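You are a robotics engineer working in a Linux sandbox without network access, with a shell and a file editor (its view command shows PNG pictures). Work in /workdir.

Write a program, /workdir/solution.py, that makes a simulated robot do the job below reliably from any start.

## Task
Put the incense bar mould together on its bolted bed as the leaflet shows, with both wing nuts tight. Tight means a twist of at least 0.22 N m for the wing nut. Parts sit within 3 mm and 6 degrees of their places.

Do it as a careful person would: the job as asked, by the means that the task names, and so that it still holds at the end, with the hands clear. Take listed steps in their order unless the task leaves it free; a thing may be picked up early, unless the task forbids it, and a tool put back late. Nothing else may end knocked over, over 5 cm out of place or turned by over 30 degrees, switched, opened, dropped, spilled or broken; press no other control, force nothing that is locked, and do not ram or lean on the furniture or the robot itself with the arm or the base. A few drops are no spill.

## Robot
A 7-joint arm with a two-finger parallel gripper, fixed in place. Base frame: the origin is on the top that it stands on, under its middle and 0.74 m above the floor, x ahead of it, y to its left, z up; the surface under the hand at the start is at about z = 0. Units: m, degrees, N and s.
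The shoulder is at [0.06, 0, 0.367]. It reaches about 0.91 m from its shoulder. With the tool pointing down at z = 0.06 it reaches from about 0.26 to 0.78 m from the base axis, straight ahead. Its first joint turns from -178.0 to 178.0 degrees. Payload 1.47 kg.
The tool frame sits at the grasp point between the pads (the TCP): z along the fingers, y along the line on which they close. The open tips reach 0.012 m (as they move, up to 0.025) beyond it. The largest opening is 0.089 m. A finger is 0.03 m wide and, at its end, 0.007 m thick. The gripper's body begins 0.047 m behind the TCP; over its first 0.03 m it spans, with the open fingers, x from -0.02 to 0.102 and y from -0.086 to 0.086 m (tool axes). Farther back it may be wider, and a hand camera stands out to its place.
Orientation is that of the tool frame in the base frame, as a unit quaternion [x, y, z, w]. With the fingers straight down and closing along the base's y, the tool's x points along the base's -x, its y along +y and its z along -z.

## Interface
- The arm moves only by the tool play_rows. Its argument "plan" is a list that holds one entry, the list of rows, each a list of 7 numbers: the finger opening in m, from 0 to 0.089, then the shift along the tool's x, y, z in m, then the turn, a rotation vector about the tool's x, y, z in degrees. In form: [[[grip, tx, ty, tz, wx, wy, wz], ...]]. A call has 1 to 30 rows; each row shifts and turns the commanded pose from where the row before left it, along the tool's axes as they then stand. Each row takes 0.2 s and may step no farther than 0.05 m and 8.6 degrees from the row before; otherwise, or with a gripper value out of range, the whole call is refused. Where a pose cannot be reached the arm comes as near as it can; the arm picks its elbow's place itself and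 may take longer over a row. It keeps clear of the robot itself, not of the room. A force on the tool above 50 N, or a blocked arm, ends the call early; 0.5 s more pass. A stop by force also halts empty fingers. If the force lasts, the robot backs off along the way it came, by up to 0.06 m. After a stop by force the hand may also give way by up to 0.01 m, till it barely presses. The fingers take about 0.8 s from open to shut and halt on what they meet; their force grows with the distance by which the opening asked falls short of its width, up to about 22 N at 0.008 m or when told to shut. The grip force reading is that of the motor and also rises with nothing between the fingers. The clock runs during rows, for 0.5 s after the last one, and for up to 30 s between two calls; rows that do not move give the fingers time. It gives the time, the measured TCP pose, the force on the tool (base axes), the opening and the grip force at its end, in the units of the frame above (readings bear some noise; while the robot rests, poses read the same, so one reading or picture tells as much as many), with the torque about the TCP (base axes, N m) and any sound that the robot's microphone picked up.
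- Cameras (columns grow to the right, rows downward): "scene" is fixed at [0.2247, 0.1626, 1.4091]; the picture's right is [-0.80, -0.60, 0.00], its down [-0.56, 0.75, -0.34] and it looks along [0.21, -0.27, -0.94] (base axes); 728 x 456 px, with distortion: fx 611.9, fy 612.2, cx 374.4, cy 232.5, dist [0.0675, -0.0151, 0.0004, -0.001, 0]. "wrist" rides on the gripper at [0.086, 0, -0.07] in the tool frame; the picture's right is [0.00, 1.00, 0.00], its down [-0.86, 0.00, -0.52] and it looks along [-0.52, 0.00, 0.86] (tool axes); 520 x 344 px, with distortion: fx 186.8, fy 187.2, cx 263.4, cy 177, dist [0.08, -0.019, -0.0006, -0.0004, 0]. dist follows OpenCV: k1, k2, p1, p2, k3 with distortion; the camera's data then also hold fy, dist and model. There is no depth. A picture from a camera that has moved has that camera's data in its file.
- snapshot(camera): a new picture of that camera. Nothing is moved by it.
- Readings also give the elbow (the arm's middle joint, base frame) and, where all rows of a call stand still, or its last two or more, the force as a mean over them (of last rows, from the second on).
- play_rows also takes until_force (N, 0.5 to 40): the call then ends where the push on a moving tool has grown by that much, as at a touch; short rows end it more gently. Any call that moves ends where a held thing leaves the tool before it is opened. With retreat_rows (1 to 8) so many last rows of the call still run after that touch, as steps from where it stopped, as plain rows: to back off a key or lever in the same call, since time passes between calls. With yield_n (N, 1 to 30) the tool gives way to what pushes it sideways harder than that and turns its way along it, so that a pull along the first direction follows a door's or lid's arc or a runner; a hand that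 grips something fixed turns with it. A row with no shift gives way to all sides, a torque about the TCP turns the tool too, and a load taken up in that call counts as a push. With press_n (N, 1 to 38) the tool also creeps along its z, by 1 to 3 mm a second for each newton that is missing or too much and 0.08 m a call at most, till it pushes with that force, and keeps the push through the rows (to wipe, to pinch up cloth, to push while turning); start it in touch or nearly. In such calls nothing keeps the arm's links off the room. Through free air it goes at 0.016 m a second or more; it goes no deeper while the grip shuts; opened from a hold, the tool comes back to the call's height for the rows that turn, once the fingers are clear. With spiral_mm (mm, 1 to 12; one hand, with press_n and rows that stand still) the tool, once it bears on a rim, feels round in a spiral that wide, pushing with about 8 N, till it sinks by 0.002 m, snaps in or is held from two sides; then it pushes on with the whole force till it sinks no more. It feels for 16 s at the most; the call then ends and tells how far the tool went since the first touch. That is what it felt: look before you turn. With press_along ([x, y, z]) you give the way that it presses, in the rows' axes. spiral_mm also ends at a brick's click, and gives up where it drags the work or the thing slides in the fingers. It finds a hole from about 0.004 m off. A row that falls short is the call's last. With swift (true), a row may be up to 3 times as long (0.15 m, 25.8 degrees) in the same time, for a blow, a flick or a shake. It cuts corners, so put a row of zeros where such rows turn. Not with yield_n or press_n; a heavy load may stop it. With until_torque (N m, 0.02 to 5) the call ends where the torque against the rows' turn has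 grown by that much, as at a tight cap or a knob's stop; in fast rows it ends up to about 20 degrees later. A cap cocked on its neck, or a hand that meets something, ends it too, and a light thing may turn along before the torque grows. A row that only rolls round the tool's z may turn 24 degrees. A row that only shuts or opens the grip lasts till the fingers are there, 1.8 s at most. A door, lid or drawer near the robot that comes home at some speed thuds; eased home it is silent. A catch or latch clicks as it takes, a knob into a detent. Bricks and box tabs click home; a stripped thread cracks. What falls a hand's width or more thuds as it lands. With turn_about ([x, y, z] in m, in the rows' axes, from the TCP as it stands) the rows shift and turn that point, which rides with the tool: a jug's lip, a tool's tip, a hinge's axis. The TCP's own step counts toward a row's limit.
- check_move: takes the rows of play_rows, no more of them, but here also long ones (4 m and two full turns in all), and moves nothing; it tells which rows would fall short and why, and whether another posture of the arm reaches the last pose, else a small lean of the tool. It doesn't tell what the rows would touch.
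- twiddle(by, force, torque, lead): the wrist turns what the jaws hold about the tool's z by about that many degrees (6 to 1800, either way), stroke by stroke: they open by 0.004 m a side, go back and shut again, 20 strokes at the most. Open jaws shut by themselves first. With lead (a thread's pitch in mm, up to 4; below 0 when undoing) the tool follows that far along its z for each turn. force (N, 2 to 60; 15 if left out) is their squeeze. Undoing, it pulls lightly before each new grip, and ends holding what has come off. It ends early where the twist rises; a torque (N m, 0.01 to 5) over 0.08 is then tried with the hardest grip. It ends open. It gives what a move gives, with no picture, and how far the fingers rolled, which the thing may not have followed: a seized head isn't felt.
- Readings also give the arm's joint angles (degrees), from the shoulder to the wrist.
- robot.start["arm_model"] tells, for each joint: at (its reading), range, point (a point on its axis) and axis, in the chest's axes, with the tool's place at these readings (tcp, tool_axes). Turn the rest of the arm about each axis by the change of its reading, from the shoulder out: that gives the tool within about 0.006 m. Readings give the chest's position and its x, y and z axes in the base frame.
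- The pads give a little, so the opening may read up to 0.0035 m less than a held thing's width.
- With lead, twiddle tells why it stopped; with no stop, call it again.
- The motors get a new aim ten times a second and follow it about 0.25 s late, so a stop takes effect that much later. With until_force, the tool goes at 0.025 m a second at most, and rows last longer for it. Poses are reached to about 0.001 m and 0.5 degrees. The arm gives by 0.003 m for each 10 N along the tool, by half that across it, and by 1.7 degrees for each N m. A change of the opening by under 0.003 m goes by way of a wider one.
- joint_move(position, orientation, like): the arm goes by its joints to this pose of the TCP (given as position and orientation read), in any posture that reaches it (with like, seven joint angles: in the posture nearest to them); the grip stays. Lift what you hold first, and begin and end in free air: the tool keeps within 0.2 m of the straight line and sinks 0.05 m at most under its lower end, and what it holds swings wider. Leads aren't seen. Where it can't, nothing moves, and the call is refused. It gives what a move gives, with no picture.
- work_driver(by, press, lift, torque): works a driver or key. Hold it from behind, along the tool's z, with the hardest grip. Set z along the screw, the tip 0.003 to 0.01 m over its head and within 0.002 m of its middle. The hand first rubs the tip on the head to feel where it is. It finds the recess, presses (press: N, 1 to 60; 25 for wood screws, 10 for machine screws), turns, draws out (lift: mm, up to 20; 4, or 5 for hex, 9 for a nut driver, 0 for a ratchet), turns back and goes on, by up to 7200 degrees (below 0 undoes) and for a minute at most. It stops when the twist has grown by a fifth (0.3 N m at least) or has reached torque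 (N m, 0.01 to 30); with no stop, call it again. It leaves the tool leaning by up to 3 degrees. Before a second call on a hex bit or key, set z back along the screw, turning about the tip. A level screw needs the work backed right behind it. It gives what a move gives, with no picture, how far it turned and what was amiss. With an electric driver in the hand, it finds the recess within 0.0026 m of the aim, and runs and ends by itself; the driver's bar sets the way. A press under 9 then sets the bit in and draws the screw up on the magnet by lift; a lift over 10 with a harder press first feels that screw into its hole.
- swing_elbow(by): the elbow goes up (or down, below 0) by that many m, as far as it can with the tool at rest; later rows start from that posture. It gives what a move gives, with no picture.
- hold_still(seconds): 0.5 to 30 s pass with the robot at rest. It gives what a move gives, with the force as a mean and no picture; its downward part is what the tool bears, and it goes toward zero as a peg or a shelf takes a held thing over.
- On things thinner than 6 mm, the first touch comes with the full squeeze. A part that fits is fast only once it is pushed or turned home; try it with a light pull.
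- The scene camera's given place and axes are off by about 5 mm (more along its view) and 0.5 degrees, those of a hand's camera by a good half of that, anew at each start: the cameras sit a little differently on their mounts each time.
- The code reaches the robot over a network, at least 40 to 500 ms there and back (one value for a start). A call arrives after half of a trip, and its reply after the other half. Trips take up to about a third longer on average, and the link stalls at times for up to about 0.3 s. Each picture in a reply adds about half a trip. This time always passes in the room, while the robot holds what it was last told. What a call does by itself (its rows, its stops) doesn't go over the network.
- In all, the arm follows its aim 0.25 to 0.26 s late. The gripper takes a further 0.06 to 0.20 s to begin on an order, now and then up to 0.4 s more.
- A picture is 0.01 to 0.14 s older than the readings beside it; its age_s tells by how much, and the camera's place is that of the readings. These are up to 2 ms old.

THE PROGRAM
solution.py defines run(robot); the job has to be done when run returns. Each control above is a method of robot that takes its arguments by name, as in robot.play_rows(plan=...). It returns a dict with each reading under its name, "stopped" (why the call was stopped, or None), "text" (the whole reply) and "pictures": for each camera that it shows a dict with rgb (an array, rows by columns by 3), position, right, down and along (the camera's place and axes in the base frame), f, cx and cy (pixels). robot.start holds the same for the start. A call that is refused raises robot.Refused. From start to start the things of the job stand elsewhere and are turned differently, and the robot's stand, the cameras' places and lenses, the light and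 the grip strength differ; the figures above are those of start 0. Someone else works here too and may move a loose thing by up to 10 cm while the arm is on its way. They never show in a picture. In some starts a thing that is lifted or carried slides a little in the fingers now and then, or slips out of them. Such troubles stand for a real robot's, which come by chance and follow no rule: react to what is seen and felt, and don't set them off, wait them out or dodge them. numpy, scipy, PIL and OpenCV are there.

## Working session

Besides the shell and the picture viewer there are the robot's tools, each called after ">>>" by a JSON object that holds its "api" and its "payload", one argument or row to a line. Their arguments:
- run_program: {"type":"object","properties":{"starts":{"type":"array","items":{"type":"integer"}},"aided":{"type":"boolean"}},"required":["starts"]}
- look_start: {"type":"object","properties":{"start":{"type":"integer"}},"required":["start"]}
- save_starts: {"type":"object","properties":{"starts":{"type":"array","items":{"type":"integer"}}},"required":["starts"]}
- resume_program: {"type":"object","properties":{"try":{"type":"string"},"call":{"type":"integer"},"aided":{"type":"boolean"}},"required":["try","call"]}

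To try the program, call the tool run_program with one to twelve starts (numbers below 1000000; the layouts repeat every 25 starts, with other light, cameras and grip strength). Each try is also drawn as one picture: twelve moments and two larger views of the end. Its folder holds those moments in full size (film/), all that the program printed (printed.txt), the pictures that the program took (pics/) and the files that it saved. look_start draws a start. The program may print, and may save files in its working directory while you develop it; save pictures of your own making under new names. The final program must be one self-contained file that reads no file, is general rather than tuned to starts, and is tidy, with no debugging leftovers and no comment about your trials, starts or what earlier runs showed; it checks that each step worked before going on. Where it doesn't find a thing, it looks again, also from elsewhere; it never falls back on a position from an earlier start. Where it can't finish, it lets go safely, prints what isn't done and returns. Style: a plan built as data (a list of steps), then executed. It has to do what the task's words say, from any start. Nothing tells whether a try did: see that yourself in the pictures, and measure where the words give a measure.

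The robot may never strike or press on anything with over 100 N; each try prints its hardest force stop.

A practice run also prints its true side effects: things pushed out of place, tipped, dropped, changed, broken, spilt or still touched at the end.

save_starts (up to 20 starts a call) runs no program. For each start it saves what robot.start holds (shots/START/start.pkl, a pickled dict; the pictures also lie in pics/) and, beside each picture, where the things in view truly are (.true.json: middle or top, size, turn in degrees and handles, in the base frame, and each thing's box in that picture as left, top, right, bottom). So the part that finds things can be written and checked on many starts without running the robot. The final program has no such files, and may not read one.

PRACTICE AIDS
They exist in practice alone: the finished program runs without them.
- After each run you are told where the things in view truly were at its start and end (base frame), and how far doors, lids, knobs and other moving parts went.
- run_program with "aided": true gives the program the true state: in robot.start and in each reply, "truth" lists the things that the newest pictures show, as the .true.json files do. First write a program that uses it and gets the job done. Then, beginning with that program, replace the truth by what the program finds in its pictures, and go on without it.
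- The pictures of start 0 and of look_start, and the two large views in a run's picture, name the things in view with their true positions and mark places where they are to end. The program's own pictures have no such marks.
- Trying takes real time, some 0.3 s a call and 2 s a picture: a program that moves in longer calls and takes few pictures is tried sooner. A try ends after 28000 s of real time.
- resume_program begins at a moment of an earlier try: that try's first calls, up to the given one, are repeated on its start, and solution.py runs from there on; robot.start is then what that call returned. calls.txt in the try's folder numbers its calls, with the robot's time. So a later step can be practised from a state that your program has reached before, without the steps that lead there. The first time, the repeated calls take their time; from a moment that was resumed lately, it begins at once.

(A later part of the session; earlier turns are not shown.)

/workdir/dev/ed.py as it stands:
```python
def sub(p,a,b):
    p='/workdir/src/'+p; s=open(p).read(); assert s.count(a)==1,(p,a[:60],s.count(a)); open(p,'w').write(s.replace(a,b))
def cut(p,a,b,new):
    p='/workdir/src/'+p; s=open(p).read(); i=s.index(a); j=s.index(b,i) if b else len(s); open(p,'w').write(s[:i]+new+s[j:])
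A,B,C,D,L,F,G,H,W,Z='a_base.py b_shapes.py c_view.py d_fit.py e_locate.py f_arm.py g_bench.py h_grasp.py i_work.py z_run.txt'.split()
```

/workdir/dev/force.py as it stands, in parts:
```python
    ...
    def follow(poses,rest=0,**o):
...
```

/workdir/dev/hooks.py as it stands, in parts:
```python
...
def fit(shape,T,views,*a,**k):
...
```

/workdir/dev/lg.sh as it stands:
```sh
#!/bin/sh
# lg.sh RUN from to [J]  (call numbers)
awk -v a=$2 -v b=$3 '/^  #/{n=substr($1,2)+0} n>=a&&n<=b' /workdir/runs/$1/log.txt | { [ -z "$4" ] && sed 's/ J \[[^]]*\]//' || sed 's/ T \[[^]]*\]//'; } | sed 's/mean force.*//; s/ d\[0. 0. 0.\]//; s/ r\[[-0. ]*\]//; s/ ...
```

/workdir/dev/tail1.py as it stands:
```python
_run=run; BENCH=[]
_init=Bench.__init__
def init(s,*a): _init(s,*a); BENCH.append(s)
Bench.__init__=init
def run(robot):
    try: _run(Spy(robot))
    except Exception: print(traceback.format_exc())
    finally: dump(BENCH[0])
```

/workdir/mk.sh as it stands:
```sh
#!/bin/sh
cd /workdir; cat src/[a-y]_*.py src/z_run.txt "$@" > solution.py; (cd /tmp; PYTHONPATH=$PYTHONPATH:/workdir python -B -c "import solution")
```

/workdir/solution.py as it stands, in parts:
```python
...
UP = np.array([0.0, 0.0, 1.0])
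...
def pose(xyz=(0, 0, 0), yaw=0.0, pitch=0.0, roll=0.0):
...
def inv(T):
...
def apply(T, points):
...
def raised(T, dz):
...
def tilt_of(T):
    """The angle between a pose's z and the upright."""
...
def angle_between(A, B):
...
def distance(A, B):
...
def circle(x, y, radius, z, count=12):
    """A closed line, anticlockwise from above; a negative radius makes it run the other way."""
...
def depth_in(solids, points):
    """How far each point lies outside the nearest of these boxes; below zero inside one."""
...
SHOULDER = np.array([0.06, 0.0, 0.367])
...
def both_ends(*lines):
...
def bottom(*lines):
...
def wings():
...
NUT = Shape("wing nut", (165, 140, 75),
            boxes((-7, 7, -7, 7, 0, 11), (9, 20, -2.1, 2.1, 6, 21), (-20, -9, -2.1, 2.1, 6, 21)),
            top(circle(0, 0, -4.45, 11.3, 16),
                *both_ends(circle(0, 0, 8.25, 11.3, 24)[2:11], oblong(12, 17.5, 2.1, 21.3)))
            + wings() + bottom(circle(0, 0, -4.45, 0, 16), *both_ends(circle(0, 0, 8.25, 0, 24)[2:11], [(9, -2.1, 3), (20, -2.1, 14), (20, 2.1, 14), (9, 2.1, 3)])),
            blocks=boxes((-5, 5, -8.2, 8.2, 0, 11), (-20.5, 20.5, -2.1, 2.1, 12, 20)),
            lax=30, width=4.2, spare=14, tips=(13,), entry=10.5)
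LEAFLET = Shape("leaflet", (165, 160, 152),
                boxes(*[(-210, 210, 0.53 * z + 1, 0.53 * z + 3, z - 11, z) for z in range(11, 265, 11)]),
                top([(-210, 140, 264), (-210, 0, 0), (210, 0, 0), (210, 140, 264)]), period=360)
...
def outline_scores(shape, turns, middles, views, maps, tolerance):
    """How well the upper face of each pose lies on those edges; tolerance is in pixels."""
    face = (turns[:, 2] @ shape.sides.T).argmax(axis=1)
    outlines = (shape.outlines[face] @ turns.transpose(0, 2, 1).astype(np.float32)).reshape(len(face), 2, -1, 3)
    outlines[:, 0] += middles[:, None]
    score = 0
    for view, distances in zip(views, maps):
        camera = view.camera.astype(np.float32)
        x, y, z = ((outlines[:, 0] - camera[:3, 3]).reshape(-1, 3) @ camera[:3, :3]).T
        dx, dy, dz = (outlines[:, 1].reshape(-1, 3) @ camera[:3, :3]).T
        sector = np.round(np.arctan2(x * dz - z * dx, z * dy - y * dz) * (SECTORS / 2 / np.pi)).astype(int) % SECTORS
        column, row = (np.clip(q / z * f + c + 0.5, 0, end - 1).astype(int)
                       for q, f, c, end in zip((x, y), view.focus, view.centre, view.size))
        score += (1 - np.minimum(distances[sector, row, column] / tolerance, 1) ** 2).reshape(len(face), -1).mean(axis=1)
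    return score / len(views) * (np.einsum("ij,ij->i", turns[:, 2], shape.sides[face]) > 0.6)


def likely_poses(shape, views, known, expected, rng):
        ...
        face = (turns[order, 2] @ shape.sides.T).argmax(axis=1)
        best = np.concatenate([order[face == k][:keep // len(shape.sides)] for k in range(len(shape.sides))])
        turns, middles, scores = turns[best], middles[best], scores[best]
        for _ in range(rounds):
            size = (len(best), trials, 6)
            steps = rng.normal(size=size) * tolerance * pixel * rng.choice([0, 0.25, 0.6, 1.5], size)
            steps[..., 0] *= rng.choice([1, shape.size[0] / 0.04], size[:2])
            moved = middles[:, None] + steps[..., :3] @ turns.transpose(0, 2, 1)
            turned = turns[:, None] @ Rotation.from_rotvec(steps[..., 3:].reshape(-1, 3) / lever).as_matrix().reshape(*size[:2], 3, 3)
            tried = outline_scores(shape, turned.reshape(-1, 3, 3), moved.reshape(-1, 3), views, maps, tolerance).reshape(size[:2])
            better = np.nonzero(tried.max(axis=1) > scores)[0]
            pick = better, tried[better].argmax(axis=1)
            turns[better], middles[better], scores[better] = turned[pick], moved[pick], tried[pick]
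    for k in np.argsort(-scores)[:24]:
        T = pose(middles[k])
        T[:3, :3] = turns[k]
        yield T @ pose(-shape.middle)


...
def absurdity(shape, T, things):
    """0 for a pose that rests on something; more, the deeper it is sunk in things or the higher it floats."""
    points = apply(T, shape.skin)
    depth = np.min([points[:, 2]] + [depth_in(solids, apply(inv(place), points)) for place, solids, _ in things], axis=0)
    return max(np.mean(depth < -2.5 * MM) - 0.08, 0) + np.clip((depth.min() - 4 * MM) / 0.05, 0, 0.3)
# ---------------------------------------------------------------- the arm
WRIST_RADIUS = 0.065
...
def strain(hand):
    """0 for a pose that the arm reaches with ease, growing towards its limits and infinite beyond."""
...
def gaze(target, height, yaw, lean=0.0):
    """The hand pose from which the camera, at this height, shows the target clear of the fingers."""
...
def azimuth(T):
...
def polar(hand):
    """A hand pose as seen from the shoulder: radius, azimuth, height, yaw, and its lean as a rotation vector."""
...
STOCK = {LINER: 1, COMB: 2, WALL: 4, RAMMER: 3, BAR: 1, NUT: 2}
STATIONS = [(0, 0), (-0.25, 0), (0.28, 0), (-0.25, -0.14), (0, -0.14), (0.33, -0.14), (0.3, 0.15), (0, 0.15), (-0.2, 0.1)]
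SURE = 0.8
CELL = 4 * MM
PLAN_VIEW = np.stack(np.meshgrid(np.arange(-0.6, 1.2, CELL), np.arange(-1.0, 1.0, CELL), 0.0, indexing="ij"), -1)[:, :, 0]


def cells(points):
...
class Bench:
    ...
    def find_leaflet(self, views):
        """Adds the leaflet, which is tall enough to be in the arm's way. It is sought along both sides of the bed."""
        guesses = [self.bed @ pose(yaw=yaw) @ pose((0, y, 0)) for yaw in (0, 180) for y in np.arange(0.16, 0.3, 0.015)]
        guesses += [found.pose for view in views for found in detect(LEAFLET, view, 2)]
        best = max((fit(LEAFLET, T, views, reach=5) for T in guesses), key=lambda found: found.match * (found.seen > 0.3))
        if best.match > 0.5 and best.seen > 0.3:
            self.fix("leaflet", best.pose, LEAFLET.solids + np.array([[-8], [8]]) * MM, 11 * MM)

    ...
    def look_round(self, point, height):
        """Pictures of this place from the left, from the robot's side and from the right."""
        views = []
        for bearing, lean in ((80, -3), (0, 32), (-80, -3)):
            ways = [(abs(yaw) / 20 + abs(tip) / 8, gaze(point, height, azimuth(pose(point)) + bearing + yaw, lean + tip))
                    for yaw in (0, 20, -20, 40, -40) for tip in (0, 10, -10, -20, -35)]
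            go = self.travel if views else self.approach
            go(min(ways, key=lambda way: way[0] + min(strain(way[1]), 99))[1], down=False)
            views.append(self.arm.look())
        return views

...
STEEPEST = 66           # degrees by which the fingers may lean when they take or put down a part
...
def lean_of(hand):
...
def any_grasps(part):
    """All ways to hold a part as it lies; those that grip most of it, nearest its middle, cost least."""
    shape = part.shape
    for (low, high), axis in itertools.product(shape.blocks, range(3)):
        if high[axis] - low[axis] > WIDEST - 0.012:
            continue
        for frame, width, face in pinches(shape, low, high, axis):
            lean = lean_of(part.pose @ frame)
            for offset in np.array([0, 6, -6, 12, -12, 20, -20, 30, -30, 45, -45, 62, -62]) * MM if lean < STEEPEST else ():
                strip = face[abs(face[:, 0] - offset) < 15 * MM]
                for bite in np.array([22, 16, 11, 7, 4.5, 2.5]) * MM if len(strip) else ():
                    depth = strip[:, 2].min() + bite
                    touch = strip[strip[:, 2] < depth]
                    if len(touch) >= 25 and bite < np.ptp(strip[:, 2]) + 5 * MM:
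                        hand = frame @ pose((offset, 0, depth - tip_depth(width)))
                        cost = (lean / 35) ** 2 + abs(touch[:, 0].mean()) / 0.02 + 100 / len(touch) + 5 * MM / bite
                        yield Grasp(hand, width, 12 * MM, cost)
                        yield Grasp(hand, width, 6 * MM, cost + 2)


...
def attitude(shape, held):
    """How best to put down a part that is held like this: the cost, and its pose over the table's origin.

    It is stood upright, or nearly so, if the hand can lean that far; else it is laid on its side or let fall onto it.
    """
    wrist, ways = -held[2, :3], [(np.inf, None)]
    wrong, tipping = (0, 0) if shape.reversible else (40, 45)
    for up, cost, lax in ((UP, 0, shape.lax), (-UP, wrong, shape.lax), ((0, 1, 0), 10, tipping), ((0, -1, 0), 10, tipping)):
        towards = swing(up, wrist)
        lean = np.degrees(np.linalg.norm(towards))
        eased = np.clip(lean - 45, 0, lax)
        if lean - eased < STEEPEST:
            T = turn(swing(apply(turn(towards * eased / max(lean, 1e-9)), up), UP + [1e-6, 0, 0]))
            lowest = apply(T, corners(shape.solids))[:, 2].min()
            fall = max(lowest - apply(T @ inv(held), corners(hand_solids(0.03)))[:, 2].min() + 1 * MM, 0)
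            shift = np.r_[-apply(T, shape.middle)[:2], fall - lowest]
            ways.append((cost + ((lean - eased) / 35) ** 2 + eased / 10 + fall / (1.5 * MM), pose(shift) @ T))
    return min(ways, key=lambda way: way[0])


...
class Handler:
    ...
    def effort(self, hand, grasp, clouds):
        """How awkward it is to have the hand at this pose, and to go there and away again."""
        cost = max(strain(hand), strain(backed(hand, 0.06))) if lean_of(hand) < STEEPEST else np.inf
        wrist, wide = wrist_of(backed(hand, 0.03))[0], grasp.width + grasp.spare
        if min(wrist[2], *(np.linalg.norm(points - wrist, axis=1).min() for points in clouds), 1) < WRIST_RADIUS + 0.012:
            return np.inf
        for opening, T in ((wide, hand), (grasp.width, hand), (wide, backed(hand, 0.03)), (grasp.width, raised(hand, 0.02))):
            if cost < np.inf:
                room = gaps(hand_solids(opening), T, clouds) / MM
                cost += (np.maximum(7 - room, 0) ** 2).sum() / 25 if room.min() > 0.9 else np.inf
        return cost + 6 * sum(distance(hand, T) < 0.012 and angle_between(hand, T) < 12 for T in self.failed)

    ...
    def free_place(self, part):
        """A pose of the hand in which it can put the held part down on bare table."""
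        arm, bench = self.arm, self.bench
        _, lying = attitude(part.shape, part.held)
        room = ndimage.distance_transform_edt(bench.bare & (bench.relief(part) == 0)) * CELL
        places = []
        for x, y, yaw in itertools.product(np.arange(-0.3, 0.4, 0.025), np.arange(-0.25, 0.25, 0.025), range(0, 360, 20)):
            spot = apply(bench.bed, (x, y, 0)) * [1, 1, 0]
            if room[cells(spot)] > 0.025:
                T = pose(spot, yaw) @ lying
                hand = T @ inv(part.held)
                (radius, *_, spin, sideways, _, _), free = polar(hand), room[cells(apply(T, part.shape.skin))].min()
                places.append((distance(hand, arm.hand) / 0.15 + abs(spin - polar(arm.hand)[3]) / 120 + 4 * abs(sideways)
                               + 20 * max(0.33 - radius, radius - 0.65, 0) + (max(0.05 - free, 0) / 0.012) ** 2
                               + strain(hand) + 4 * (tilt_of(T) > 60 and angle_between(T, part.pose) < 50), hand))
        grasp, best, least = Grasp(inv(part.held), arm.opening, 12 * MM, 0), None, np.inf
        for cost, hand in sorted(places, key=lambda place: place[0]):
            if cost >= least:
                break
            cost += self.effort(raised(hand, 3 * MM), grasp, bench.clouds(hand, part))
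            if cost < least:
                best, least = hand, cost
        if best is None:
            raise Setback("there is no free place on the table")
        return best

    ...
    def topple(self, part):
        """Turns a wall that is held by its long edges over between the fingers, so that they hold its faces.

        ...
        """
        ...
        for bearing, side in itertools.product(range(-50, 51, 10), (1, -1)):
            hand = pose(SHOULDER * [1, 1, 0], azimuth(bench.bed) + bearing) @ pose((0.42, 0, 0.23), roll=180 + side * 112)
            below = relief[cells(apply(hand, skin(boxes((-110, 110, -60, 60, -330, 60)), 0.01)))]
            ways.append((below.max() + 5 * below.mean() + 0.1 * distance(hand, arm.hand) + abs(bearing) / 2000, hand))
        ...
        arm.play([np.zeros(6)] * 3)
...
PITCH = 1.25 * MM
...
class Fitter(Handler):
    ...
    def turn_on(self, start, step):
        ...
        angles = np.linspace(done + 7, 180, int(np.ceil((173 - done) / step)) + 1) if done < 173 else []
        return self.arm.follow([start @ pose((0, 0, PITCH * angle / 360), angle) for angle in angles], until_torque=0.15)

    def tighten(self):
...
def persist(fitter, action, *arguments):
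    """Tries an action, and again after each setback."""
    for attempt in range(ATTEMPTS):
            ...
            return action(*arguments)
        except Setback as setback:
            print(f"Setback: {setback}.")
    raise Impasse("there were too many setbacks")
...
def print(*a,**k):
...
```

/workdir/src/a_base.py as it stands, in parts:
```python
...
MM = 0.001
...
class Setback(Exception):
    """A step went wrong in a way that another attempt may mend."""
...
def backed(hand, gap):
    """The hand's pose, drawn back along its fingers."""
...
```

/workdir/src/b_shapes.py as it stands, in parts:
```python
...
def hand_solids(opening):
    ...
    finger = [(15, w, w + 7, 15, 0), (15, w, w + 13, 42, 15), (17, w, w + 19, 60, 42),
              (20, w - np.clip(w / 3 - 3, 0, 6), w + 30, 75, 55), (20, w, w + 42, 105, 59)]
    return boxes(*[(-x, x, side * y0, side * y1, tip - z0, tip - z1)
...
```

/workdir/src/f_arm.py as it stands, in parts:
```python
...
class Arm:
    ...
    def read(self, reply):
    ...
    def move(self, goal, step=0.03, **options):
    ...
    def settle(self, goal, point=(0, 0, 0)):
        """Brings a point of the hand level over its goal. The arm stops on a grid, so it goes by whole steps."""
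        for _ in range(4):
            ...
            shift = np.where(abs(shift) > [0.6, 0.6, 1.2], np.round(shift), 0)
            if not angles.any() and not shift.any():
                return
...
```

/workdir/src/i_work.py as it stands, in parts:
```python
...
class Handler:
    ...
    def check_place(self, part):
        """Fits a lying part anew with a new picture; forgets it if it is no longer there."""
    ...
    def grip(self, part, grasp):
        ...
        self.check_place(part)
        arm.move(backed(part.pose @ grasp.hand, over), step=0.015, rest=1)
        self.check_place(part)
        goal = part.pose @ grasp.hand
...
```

View /tmp/m.png

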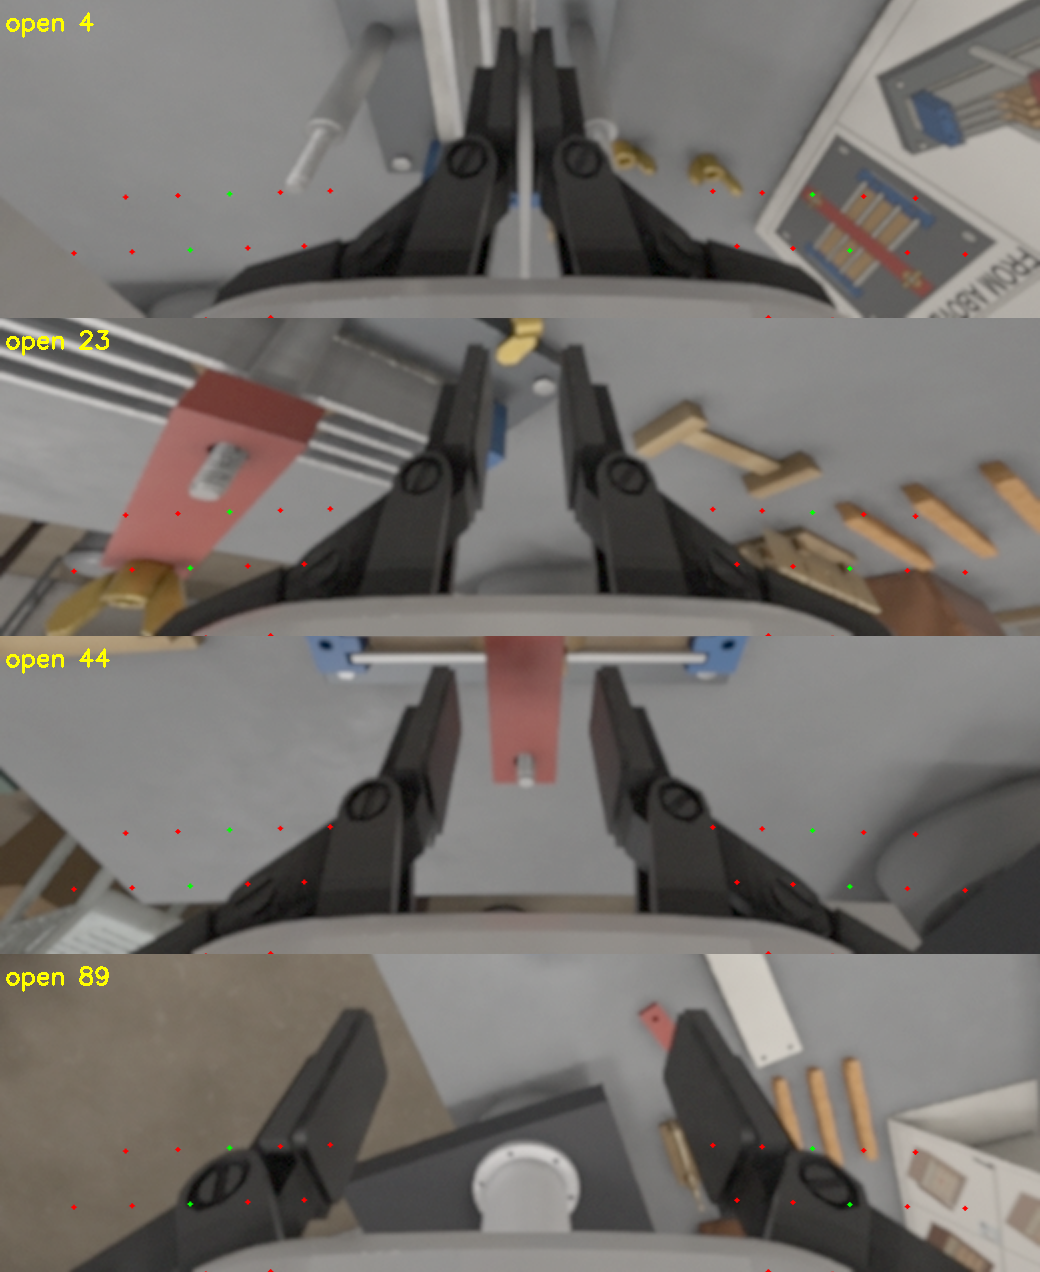

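```bash
cd /workdir; cat > /tmp/e.py <<'E'
exec(open('/workdir/dev/ed.py').read())
sub(B,"(20, w, w + 42, 105, 59)]","(20, w, 0.73 * w + 54, 105, 59)]")
sub(F,'''        """Brings a point of the hand level over its goal. The arm stops on a grid, so it goes by whole steps."""''',
'''        """Brings a point of the hand to its goal, unless it is touching. The arm stops on a grid, so it goes by whole steps."""''')
sub(F,"            if not angles.any() and not shift.any():","            if not (angles.any() or shift.any()) or np.linalg.norm(self.force) > 4:")
sub(W,"""        arm.move(backed(part.pose @ grasp.hand, over), step=0.015, rest=1)
        self.check_place(part)""","""        if arm.move(backed(part.pose @ grasp.hand, over), step=5 * MM, rest=1, until_force=5):
            raise Setback(f"the hand met something on its way to the {shape.name}")
        self.check_place(part)""")
E
python /tmp/e.py; dev/lg.sh 023_start23 556 566 | cut -c1-170;  dev/lg.sh 023_start21 423 431 | cut -c1-170; dev/lg.sh 023_start16 262 300 | cut -c1-170
```

```text
 #556 t1025 n2 d[ 0.2 2. -0. ] r[-0.5 -0. 0. ] p [356.6 -68.5 44.3] F [-0.3, -0.1, -0.6] T [0.01, -0.04, -0.02] w67.3
 #557 t1026 n2 d[ 0. -0. -1.] r[-0. -0.5 -0. ] p [356.3 -67.7 45.4] F [-0.4, -0.1, 0.9] T [0.01, 0.01, -0.01] w67.3
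 #558 t1027 n2 d[ 1. -0.1 -0. ] p [356.1 -69.1 45.2] F [-0.7, -0.4, -0.4] T [0.03, -0.01, -0.01] w67.3
 #559 t1028 n2 d[-0.1 -1. 0. ] p [357.2 -68.8 45. ] F [-1.0, 0.0, 0.4] T [0.0, 0.0, 0.02] w67.3
 #560 t1030 n7 d[-0. -0. 18.3] UF5 p [357.8 -68.7 26.8] F [-0.1, 0.2, 0.3] T [-0.04, 0.01, -0.01] w67.3
 #561 t1031 n2 d[ 0.1 1. -0. ] p [357.7 -68.7 26.9] F [-0.1, -0.6, 1.0] T [0.0, -0.02, 0.02] w67.3
 #562 t1032 n2 d[ 0.1 1. -0. ] p [355.5 -68. 27. ] F [0.5, -0.3, -0.1] T [0.02, 0.02, -0.01] w67.3
 #563 t1033 n2 d[ 0.9 -1.1 -0. ] p [355.6 -68.8 26.8] F [-0.1, -0.3, 0.4] T [-0.01, -0.03, 0.0] w67.3
 #564 t1034 n2 d[-0.1 -1. 0. ] p [356.7 -69.8 26.8] F [0.3, 0.3, 0.2] T [0.0, 0.03, 0.01] w67.3
 #565 t1036 n2 p [359.3 -70.6 33.2] F [-0.6, 0.2, 16.2] T [0.25, 0.38, 0.03] w27.4 
PRINT #565 Setback: the fingers missed the wing nut.
regroup
 #566 t1038 n2 p [359.3 -70.6 33.8] F [0.6, 0.0, 0.1] T [0.0, 0.04, 0.01] w33.6 
 #423 t815 n2 d[ 0.5 -0.9 -0. ] p [ 518.2 -103.7 46.6] F [0.6, -1.2, 0.5] T [0.03, 0.01, 0.04] w66.6
 #424 t816 n2 d[-0.5 0.9 0. ] p [ 518.3 -101.8 46.4] F [-0.6, 0.3, -0.1] T [0.01, -0.02, -0.02] w66.6
 #425 t817 n2 d[ 0.5 -0.9 -0. ] p [ 518. -103.2 46.4] F [-0.1, 0.2, 0.0] T [0.01, 0.02, 0.01] w66.6
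 #426 t819 n7 d[ 0. -0. 20.3] UF5 p [ 518.4 -102. 26.7] F [0.8, -1.2, -0.8] T [0.02, 0.02, 0.05] w66.6
 #427 t821 n2 d[ 0.5 -0.9 -0. ] p [ 518.2 -101.9 26.4] F [0.1, -0.2, 0.9] T [-0.02, 0.01, 0.03] w66.6
 #428 t822 n2 d[ 0.5 -0.9 -0. ] p [ 518.3 -103.5 26.4] F [-0.1, -0.2, -1.1] T [-0.01, -0.01, 0.03] w66.6
 #429 t823 n2 d[-0.5 0.9 0. ] p [ 518.3 -103.5 26.4] F [0.7, -0.1, -0.5] T [0.02, -0.03, -0.01] w66.6
 #430 t824 n2 d[-0.5 0.9 0. ] p [ 517.4 -102.5 27.4] F [0.4, 0.3, 0.0] T [0.0, 0.0, 0.01] w66.6
 #431 t826 n2 p [ 520.6 -103.3 33.3] F [-0.1, -0.9, 10.9] T [0.23, 0.02, 0.03] w27.1 
PRINT #431 Setback: the fingers missed the wing nut.
regroup
 #263 t508 n2 d[-0. -1. -0.] r[ 0. 0.5 -0.5] p [ 476.1 -193.7 113.1] F [0.1, -0.2, -0.4] T [0.01, -0.04, -0.01] w4.1
 #264 t510 n2 d[ 0. 0. -0.] r[-0. -0.5 -0. ] p [ 476.4 -193.8 114. ] F [0.0, 0.6, -0.5] T [-0.03, -0.07, 0.01] w4.1
 #265 t511 n2 d[-0.7 -0. 1.9] p [ 476.5 -193.6 111.5] F [-0.8, 0.2, -1.6] T [-0.01, -0.03, 0.0] w4.1
 #266 t513 n9 d[-2.9 -0. 8.2] UF3 p [ 477.1 -193.7 103.2] F [0.8, -0.1, 0.0] T [0.06, 0.01, 0.0] w4.1
 #267 t515 n5 d[-3.8 -0.1 -1.9] r[ 0. 0.2 -0.1] UF5 p [ 473. -193.5 103.4] F [0.0, -0.3, -0.4] T [-0.03, -0.05, 0.01] w4.1
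 #268 t518 n13 d[ 1.8 0.1 12.2] r[ 0.1 -4.8 -0.1] {'until_torque': 0.15} p [ 477. -192.7 92.2] F [1.1, 0.2, -1.4] T [0.01, -0.04, 0.0] w4.1
 -> enter True
lower wall
 #269 t520 n5 d[-2.4 -0. 8.7] UF5 p [ 476.4 -194. 91.1] F [-0.5, 0.6, 0.5] T [0.03, -0.07, -0.01] w4.1 stopped in row 3: TOUCH
 -> lower False
 #270 t521 n3 d[ 3.1 -0. -11.5] p [ 477.3 -194.3 101.2] F [0.2, 0.4, -1.1] T [0.03, -0.05, -0.06] w4.1
 fit check_hold wall [271] m0.76 s0.62 moved [-1.5 -0. 0. ] [-0. -0.4 -0.1]
 check_hold TRUE-belief [ 2.5 1.4 -6.4] tilt 8 (belief 0.5)
enter wall
 #272 t524 n3 d[ 4.1 -2.1 -10.4] r[-0. 4.6 -0.1] p [ 477.5 -191.6 112.6] F [0.6, -0.3, -0.5] T [-0.01, -0.04, -0.02] w4.1
 fit check_hold wall [273] m0.78 s0.62 moved [-1.5 -0.1 -0. ] [-0. -0.4 -0.1]
 check_hold TRUE-belief [ 3.1 0.9 -6.8] tilt 13 (belief 4.9)
 #274 t526 n2 d[0.9 1. 0.3] r[-0. 0. 0.5] p [ 478.3 -192.2 112.2] F [0.1, 0.3, -1.1] T [0.0, 0.0, -0.01] w4.1
 #275 t528 n2 d[0. 1. 0.] p [ 479.2 -193.8 112. ] F [-0.1, -0.2, -0.4] T [0.01, -0.02, 0.0] w4.1
 #276 t529 n2 d[-0.9 -1. -0.3] p [ 478.9 -192.3 112.1] F [0.5, 0.3, 0.3] T [0.03, -0.01, 0.02] w4.1
 #277 t530 n2 d[0. 1. 0.] p [ 478.9 -192.4 112.1] F [1.0, 0.1, -0.7] T [-0.01, -0.02, -0.02] w4.1
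 #278 t532 n9 d[-2.9 -0. 8.2] UF3 p [ 478.3 -193.1 104.1] F [0.2, -1.0, -0.1] T [0.0, 0.0, 0.02] w4.1
 #279 t534 n4 d[-3.3 -0.6 -1.1] r[ 0.2 -0. -0.3] UF5 p [ 476.9 -191.5 105.5] F [3.1, -0.1, -0.4] T [-0.01, -0.11, 0.02] w4.1
 #280 t537 n14 d[-0.6 1. 13.3] r[-0.1 -5. 0.2] {'until_torque': 0.15} p [ 479.7 -194.5 91.8] F [0.7, 1.5, 1.9] T [0.06, -0.1, -0.07] w4.1
 -> enter True
lower wall
 #281 t538 n5 d[-2.3 0. 8.7] UF5 p [ 479.2 -194.8 91.4] F [0.2, 0.5, -0.2] T [0.0, -0.02, -0.07] w4.1 stopped in row 3: TOUCH
 -> lower False
 #282 t540 n3 d[ 2.6 -0. -10.3] p [ 478.7 -193.4 103. ] F [0.5, 0.3, -1.1] T [-0.02, 0.0, 0.03] w4.1
 fit check_hold wall [283] m0.73 s0.62 moved [-1.7 -0.1 -0.2] [-0. -0.9 0. ]
 check_hold TRUE-belief [ 3.6 1.4 -7.3] tilt 9 (belief 0.6)
enter wall
 #284 t542 n2 d[-1.3 -0.9 -9.8] r[0. 4.5 0. ] p [ 474.8 -193.9 112.8] F [-0.6, -0.8, -1.4] T [-0.02, -0.01, -0.02] w4.1
 fit check_hold wall [285] m0.70 s0.62 moved [-1.7 -0.1 -0.2] [-0. -0.9 0.1]
 check_hold TRUE-belief [ 3.7 0.6 -6.3] tilt 13 (belief 4.7)
 #286 t545 n2 d[ 0.6 -1. 1.3] p [ 476.3 -192.1 111.7] F [-0.8, 0.3, -0.3] T [0.0, -0.04, -0.02] w4.1
 #287 t546 n2 d[-0.9 1. -0.3] p [ 475.8 -193.1 111.4] F [-1.0, -0.1, 0.2] T [-0.01, 0.0, 0.05] w4.1
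 #288 t548 n9 d[-2.8 0. 8.2] UF3 p [ 475.3 -192.8 102.2] F [-0.1, -1.0, -0.6] T [-0.03, 0.01, 0.04] w4.1
 #289 t550 n4 d[-3.4 -0.2 -2. ] r[-0.1 0.3 0. ] UF5 p [ 470.2 -192.9 102.6] F [-0.2, 0.8, -0.5] T [0.01, 0.02, 0.02] w4.1
 #290 t553 n14 d[ 3.1 -0.3 12.6] r[ 0.2 -5.3 0.1] {'until_torque': 0.15} p [ 476.2 -194.6 91.4] F [0.4, 1.3, -0.3] T [0.02, -0.05, -0.03] w4.1
 -> enter True
lower wall
 #291 t554 n5 d[-2.1 0.1 8.7] UF5 p [ 476.7 -194.3 90.5] F [-1.0, 0.3, 0.9] T [-0.02, -0.04, -0.01] w4.1 stopped in row 2: TOUCH
 -> lower False
 #292 t556 n3 d[ 2.7 -0.1 -11. ] p [ 477.4 -192.7 101.3] F [-0.9, -0.1, -0.9] T [-0.05, -0.04, 0.08] w4.1
 fit check_hold wall [293] m0.80 s0.62 moved [-1.8 -0.1 -0. ] [-0. -0.6 -0. ]
 check_hold TRUE-belief [ 3.8 1.3 -7.3] tilt 8 (belief 0.6)
PRINT #293 Setback: the wall does not go in.
regroup
 #294 t558 n2 p [ 477.5 -192.6 101.3] F [-0.1, -0.4, -0.1] T [-0.05, -0.02, 0.06] w4.1 
put_down wall
 #295 t567 n27 d[ 189.1 -123.2 75.5] r[-0.3 0.4 -0.1] p [677.2 -71.3 75.2] F [0.3, -0.1, -0.9] T [-0.01, -0.01, 0.03] w4.1
 #296 t570 n14 d[-6.5 0.1 25.5] UF4 p [677.5 -69.9 49.9] F [-0.2, 0.1, 1.7] T [-0.04, 0.24, 0.04] w4.1
let_go wall
 #297 t572 n2 p [678. -70.4 49.6] F [-0.7, 0.6, 0.2] T [-0.01, 0.02, 0.01] w7.7 
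 #298 t573 n2 p [678. -70.4 49.6] F [0.5, 0.0, 0.5] T [-0.01, -0.02, 0.03] w17.7 
 #299 t575 n7 d[ -0. -0. -60.] p [664.3 -69.7 107.1] F [0.5, 0.5, 0.0] T [0.03, 0.0, -0.02] w17.7
 #300 t578 n10 d[-154.8 -22. -246.1] r[ -0.2 -14.2 -0. ] p [477.4 -48.8 329.5] F [0.2, 0.0, -0.8] T [0.02, -0.01, 0.02] w17.7
```

```bash
cd /workdir; cat src/e_bed.py; ./mk.sh; awk 'length>120{print FILENAME":"FNR": "length}' src/*; python -m pyflakes solution.py 2>&1 | head; python - <<'E'
import re,collections,ast
s=open('/workdir/solution.py').read(); t=ast.parse(s)
names=[n.name for n in ast.walk(t) if isinstance(n,(ast.FunctionDef,ast.ClassDef))]+[x.id for n in t.body if isinstance(n,ast.Assign) for x in n.targets if isinstance(x,ast.Name)]
print([n for n in names if len(re.findall(r'\b'+n+r'\b',s))<2])
for f in ast.walk(t):
    if isinstance(f,ast.FunctionDef):
        st={n.id for n in ast.walk(f) if isinstance(n,ast.Name) and isinstance(n.ctx,ast.Store)}|{a.arg for a in f.args.args}; ld={n.id for n in ast.walk(f) if isinstance(n,ast.Name) and isinstance(n.ctx,ast.Load)}
        if st-ld-{'_','self'}: print(f.name,st-ld-{'_','self'})
attrs=set(re.findall(r'self\.(\w+)',s)); print([a for a in attrs if len(re.findall(r'\.'+a+r'\b',s))<2])
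print(len(s.split('\n')))
E
```

```text
# ---------------------------------------------------------------- finding the bed

def spot_image(view, radius):
    """How much brighter than its surroundings a white spot of this radius (px) is."""
    white = view.rgb.min(axis=2)
    around = cv2.GaussianBlur(white, (0, 0), 1.6 * radius)
    return (cv2.GaussianBlur(white, (0, 0), 0.7 * radius) - around) / (around + 10)


def spot_bed(view):
    """The bare bed's rough pose, from its four white bolt heads on plain grey, or None."""
    spots = spot_image(view, max(1.5, BOLT_RADIUS * view.focus[0] / view.camera[2, 3]))
    white = cv2.GaussianBlur(view.rgb.min(axis=2), (0, 0), 0.8) + 5
    plate = np.array([(x, y, 12) for x in range(-80, 81, 8) for y in range(-64, 65, 8)]) * MM
    rings = BOLTS[:, None] + circle(0, 0, 12, 0) * MM
    places = view.on_plane(peaks(spots, 5, 0.03)[:500], BOLTS[0, 2])
    apart = np.linalg.norm(places[:, None] - places[None], axis=2)
    best, best_score = None, 1.12
    for i, j in zip(*np.nonzero(np.triu(abs(apart - 2 * np.hypot(*BOLTS[0, :2])) < 7 * MM))):
        across = places[j] - places[i]
        for side in (1, -1):
            yaw = np.arctan2(across[1], across[0]) + side * np.arctan2(BOLTS[0, 1], BOLTS[0, 0])
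            bed = pose((places[i] + places[j]) * [0.5, 0.5, 0], np.degrees(yaw))
            heads = view.project(apply(bed, BOLTS))
            if view.in_frame(heads, 4).all() and sample(spots, heads).min() > 0.02:
                around = np.percentile(sample(white, view.project(apply(bed, rings))), 85, axis=1)
                score = (sample(white, heads) / around).min()
                dark, light = np.percentile(sample(white, view.project(apply(bed, plate))), [12, 88])
                if score > best_score and light < 1.7 * dark:
                    best, best_score = bed, score
    if best is not None and best[:2, 0] @ (best[:2, 3] - SHOULDER[:2]) < 0:
        best = best @ pose(yaw=180)
    return best


def find_spot(view, point, radius, reach):
    """The pixel of the white spot within reach (px) of where this point should show, or None."""
    pixel = view.project(point)
    if not view.in_frame(pixel, reach + 2) or view.hidden(point[None])[0]:
        return None
    size = max(1.0, radius * view.focus[0] / np.linalg.norm(point - view.camera[:3, 3]))
    corner = np.round(pixel).astype(int) - reach
    window = spot_image(view, size)[corner[1]:corner[1] + 2 * reach + 1, corner[0]:corner[0] + 2 * reach + 1]
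    row, column = np.unravel_index(window.argmax(), window.shape)
    if min(row, column) == 0 or max(row, column) == 2 * reach or window[row, column] < 0.025:
        return None
    return corner + [column + vertex(*window[row, column - 1:column + 2]),
                     row + vertex(*window[row - 1:row + 2, column])]


def calibrate(views, bed, lens):
    """Fits the bed's pose and the camera mount's error together; gives the pose and the misfit (px)."""
    bolts = [(point, BOLT_RADIUS, 0.4) for point in BOLTS]
    pins = [(point, 1.5 * MM, 1.0) for point in PIN_TIPS]
    spread = np.r_[[3 * MM] * 3, [0.006] * 3, 0.02, 0.02, 0.7 * MM, 0.1]
    guess = np.zeros(10)

    def placed(v):
        lens.error = motion(v[:6])
        return bed @ pose(v[6:9], np.degrees(v[9]))

    for marks, reach in ((bolts, 11), (bolts + pins, 4), (bolts + pins, 3)):
        T = placed(guess)
        seen = [(view, point, weight, find_spot(view, apply(T, point), radius, reach))
                for view in views for point, radius, weight in marks]
        seen = [entry for entry in seen if entry[3] is not None]
        if len(seen) < 2 * len(views):
            return bed, np.inf

        def misfit(v):
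            T = placed(v)
            gaps = [weight * (view.project(apply(T, point)) - pixel) for view, point, weight, pixel in seen]
            return np.r_[np.concatenate(gaps), 0.15 * v / spread]

        result = least_squares(misfit, guess, loss="soft_l1", f_scale=0.15, x_scale=spread)
        guess = result.x
    return placed(guess), np.percentile(abs(result.fun[:-10]), 75)


src/b_shapes.py:195: 164
src/e_locate.py:66: 121
src/e_locate.py:94: 134
src/e_locate.py:95: 131
src/e_locate.py:129: 121
src/f_arm.py:134: 128
src/g_bench.py:4: 122
src/g_bench.py:7: 122
src/g_bench.py:197: 122
src/g_bench.py:257: 121
src/h_grasp.py:52: 124
src/h_grasp.py:85: 124
src/i_work.py:14: 121
src/i_work.py:16: 125
src/i_work.py:88: 122
src/i_work.py:94: 121
src/i_work.py:128: 122
src/i_work.py:433: 121
python3.13: No module named pyflakes
['__post_init__']
['look_round', 'choose', 'lower', 'turn_on', 'topple', 'filled', 'tighten', 'faces', 'start_nut', 'add_supports', 'appraise', 'insert', 'regrip', 'screw_down', 'find_bed', 'way_to_drag', 'free_place', 'find_leaflet', 'feels_seated', 'drag', 'enter']
1908
```

```bash
cd /workdir; cat > /tmp/e.py <<'E'
exec(open('/workdir/dev/ed.py').read())
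sub(B,"""            + wings() + bottom(circle(0, 0, -4.45, 0, 16), *both_ends(circle(0, 0, 8.25, 0, 24)[2:11], [(9, -2.1, 3), (20, -2.1, 14), (20, 2.1, 14), (9, 2.1, 3)])),
""","""            + wings() + bottom(circle(0, 0, -4.45, 0, 16), *both_ends(circle(0, 0, 8.25, 0, 24)[2:11]),
                               *both_ends([(9, -2.1, 3), (20, -2.1, 14), (20, 2.1, 14), (9, 2.1, 3)])),
""")
sub(L,"""        score += (1 - np.minimum(distances[sector, row, column] / tolerance, 1) ** 2).reshape(len(face), -1).mean(axis=1)
""","""        misses = np.minimum(distances[sector, row, column], tolerance) / tolerance
        score += (1 - misses ** 2).reshape(len(face), -1).mean(axis=1)
""")
sub(L,"""            turned = turns[:, None] @ Rotation.from_rotvec(steps[..., 3:].reshape(-1, 3) / lever).as_matrix().reshape(*size[:2], 3, 3)
            tried = outline_scores(shape, turned.reshape(-1, 3, 3), moved.reshape(-1, 3), views, maps, tolerance).reshape(size[:2])
""","""            twists = Rotation.from_rotvec(steps[..., 3:].reshape(-1, 3) / lever).as_matrix()
            turned = turns[:, None] @ twists.reshape(*size[:2], 3, 3)
            tried = outline_scores(shape, turned.reshape(-1, 3, 3), moved.reshape(-1, 3), views, maps, tolerance)
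            tried = tried.reshape(size[:2])
""")
sub(L,"""    depth = np.min([points[:, 2]] + [depth_in(solids, apply(inv(place), points)) for place, solids, _ in things], axis=0)
""","""    depths = [depth_in(solids, apply(inv(place), points)) for place, solids, _ in things]
    depth = np.min([points[:, 2], *depths], axis=0)
""")
sub(F,'''"""Brings a point of the hand to its goal, unless it is touching. The arm stops on a grid, so it goes by whole steps."""''',
'''"""Brings a point of the hand to its goal, short of a touch. The arm stops on a grid, so steps are whole."""''')
sub(G,"""STATIONS = [(0, 0), (-0.25, 0), (0.28, 0), (-0.25, -0.14), (0, -0.14), (0.33, -0.14), (0.3, 0.15), (0, 0.15), (-0.2, 0.1)]
SURE = 0.8
CELL = 4 * MM
PLAN_VIEW = np.stack(np.meshgrid(np.arange(-0.6, 1.2, CELL), np.arange(-1.0, 1.0, CELL), 0.0, indexing="ij"), -1)[:, :, 0]
""","""STATIONS = [(0, 0), (-0.25, 0), (0.28, 0), (-0.25, -0.14), (0, -0.14), (0.33, -0.14),
            (0.3, 0.15), (0, 0.15), (-0.2, 0.1)]    # places to look at, in the bed's frame
SURE = 0.8              # the match from which a fit is believed without more ado
CELL = 4 * MM
PLAN_VIEW = np.moveaxis(np.mgrid[-0.6:1.2:CELL, -1.0:1.0:CELL, 0:1], 0, -1)[:, :, 0]
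""")
sub(G,"""        best = max((fit(LEAFLET, T, views, reach=5) for T in guesses), key=lambda found: found.match * (found.seen > 0.3))
""","""        fits = [fit(LEAFLET, T, views, reach=5) for T in guesses]
        best = max(fits, key=lambda found: found.match * (found.seen > 0.3))
""")
sub(G,"""        for bearing, lean in ((80, -3), (0, 32), (-80, -3)):
            ways = [(abs(yaw) / 20 + abs(tip) / 8, gaze(point, height, azimuth(pose(point)) + bearing + yaw, lean + tip))
""","""        for bearing, lean in ((80, -3), (0, 32), (-80, -3)):
            bearing += azimuth(pose(point))
            ways = [(abs(yaw) / 20 + abs(tip) / 8, gaze(point, height, bearing + yaw, lean + tip))
""")
sub(H,"""            lean = lean_of(part.pose @ frame)
            for offset in np.array([0, 6, -6, 12, -12, 20, -20, 30, -30, 45, -45, 62, -62]) * MM if lean < STEEPEST else ():
""","""            lean = lean_of(part.pose @ frame)
            for offset in offsets if lean < STEEPEST else ():
""")
sub(H,"""    shape = part.shape
    for (low, high), axis""","""    shape, offsets = part.shape, np.array([0, 6, -6, 12, -12, 20, -20, 30, -30, 45, -45, 62, -62]) * MM
    for (low, high), axis""")
sub(H,"""    for up, cost, lax in ((UP, 0, shape.lax), (-UP, wrong, shape.lax), ((0, 1, 0), 10, tipping), ((0, -1, 0), 10, tipping)):
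""","""    for up, cost, lax in ((UP, 0, shape.lax), (-UP, wrong, shape.lax),
                          ((0, 1, 0), 10, tipping), ((0, -1, 0), 10, tipping)):
""")
sub(W,"""        if min(wrist[2], *(np.linalg.norm(points - wrist, axis=1).min() for points in clouds), 1) < WRIST_RADIUS + 0.012:
            return np.inf
        for opening, T in ((wide, hand), (grasp.width, hand), (wide, backed(hand, 0.03)), (grasp.width, raised(hand, 0.02))):
""","""        if min([wrist[2], *(np.linalg.norm(points - wrist, axis=1).min() for points in clouds)]) < WRIST_RADIUS + 0.012:
            return np.inf
        for opening, T in ((wide, hand), (wide, backed(hand, 0.03)),
                           (grasp.width, hand), (grasp.width, raised(hand, 0.02))):
""")
sub(W,"""        for x, y, yaw in itertools.product(np.arange(-0.3, 0.4, 0.025), np.arange(-0.25, 0.25, 0.025), range(0, 360, 20)):
            spot = apply(bench.bed, (x, y, 0)) * [1, 1, 0]
""","""        for x, y, yaw in itertools.product(range(-300, 400, 25), range(-250, 250, 25), range(0, 360, 20)):
            spot = apply(bench.bed, (x * MM, y * MM, 0)) * [1, 1, 0]
""")
sub(W,"""                places.append((distance(hand, arm.hand) / 0.15 + abs(spin - polar(arm.hand)[3]) / 120 + 4 * abs(sideways)
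                               + 20 * max(0.33 - radius, radius - 0.65, 0) + (max(0.05 - free, 0) / 0.012) ** 2
                               + strain(hand) + 4 * (tilt_of(T) > 60 and angle_between(T, part.pose) < 50), hand))
""","""                way = distance(hand, arm.hand) / 0.15 + abs(spin - polar(arm.hand)[3]) / 120
                posture = strain(hand) + 4 * abs(sideways) + 20 * max(0.33 - radius, radius - 0.65, 0)
                unchanged = tilt_of(T) > 60 and angle_between(T, part.pose) < 50
                places.append((way + posture + (max(0.05 - free, 0) / 0.012) ** 2 + 4 * unchanged, hand))
""")
sub(W,"""            hand = pose(SHOULDER * [1, 1, 0], azimuth(bench.bed) + bearing) @ pose((0.42, 0, 0.23), roll=180 + side * 112)
""","""            outwards = pose(SHOULDER * [1, 1, 0], azimuth(bench.bed) + bearing)
            hand = outwards @ pose((0.42, 0, 0.23), roll=180 + side * 112)
""")
sub(W,"""        return self.arm.follow([start @ pose((0, 0, PITCH * angle / 360), angle) for angle in angles], until_torque=0.15)
""","""        helix = [start @ pose((0, 0, PITCH * angle / 360), angle) for angle in angles]
        return self.arm.follow(helix, until_torque=0.15)
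""")
sub(W,'''    """Tries an action, and again after each setback."""''','''    """Tries an action, and again after each setback. A fit that fails in its arithmetic is one too."""''')
sub(W,"        except Setback as setback:\n            print(f\"Setback","        except (Setback, ValueError, cv2.error) as setback:\n            print(f\"Setback")
E
python /tmp/e.py; ./mk.sh; awk 'length>120{print FILENAME":"FNR": "length}' src/*; cd /tmp; PYTHONPATH=$PYTHONPATH:/workdir python -B -c "
from solution import *
O=np.stack(np.meshgrid(np.arange(-0.6, 1.2, CELL), np.arange(-1.0, 1.0, CELL), 0.0, indexing='ij'), -1)[:, :, 0]
print(O.shape,PLAN_VIEW.shape,abs(O-PLAN_VIEW).max(), len(NUT.rim))"; cd /workdir; ./mk.sh dev/hooks.py dev/force.py dev/tail1.py
```

```text
(450, 500, 3) (450, 500, 3) 1.7763568394002505e-15 356
```

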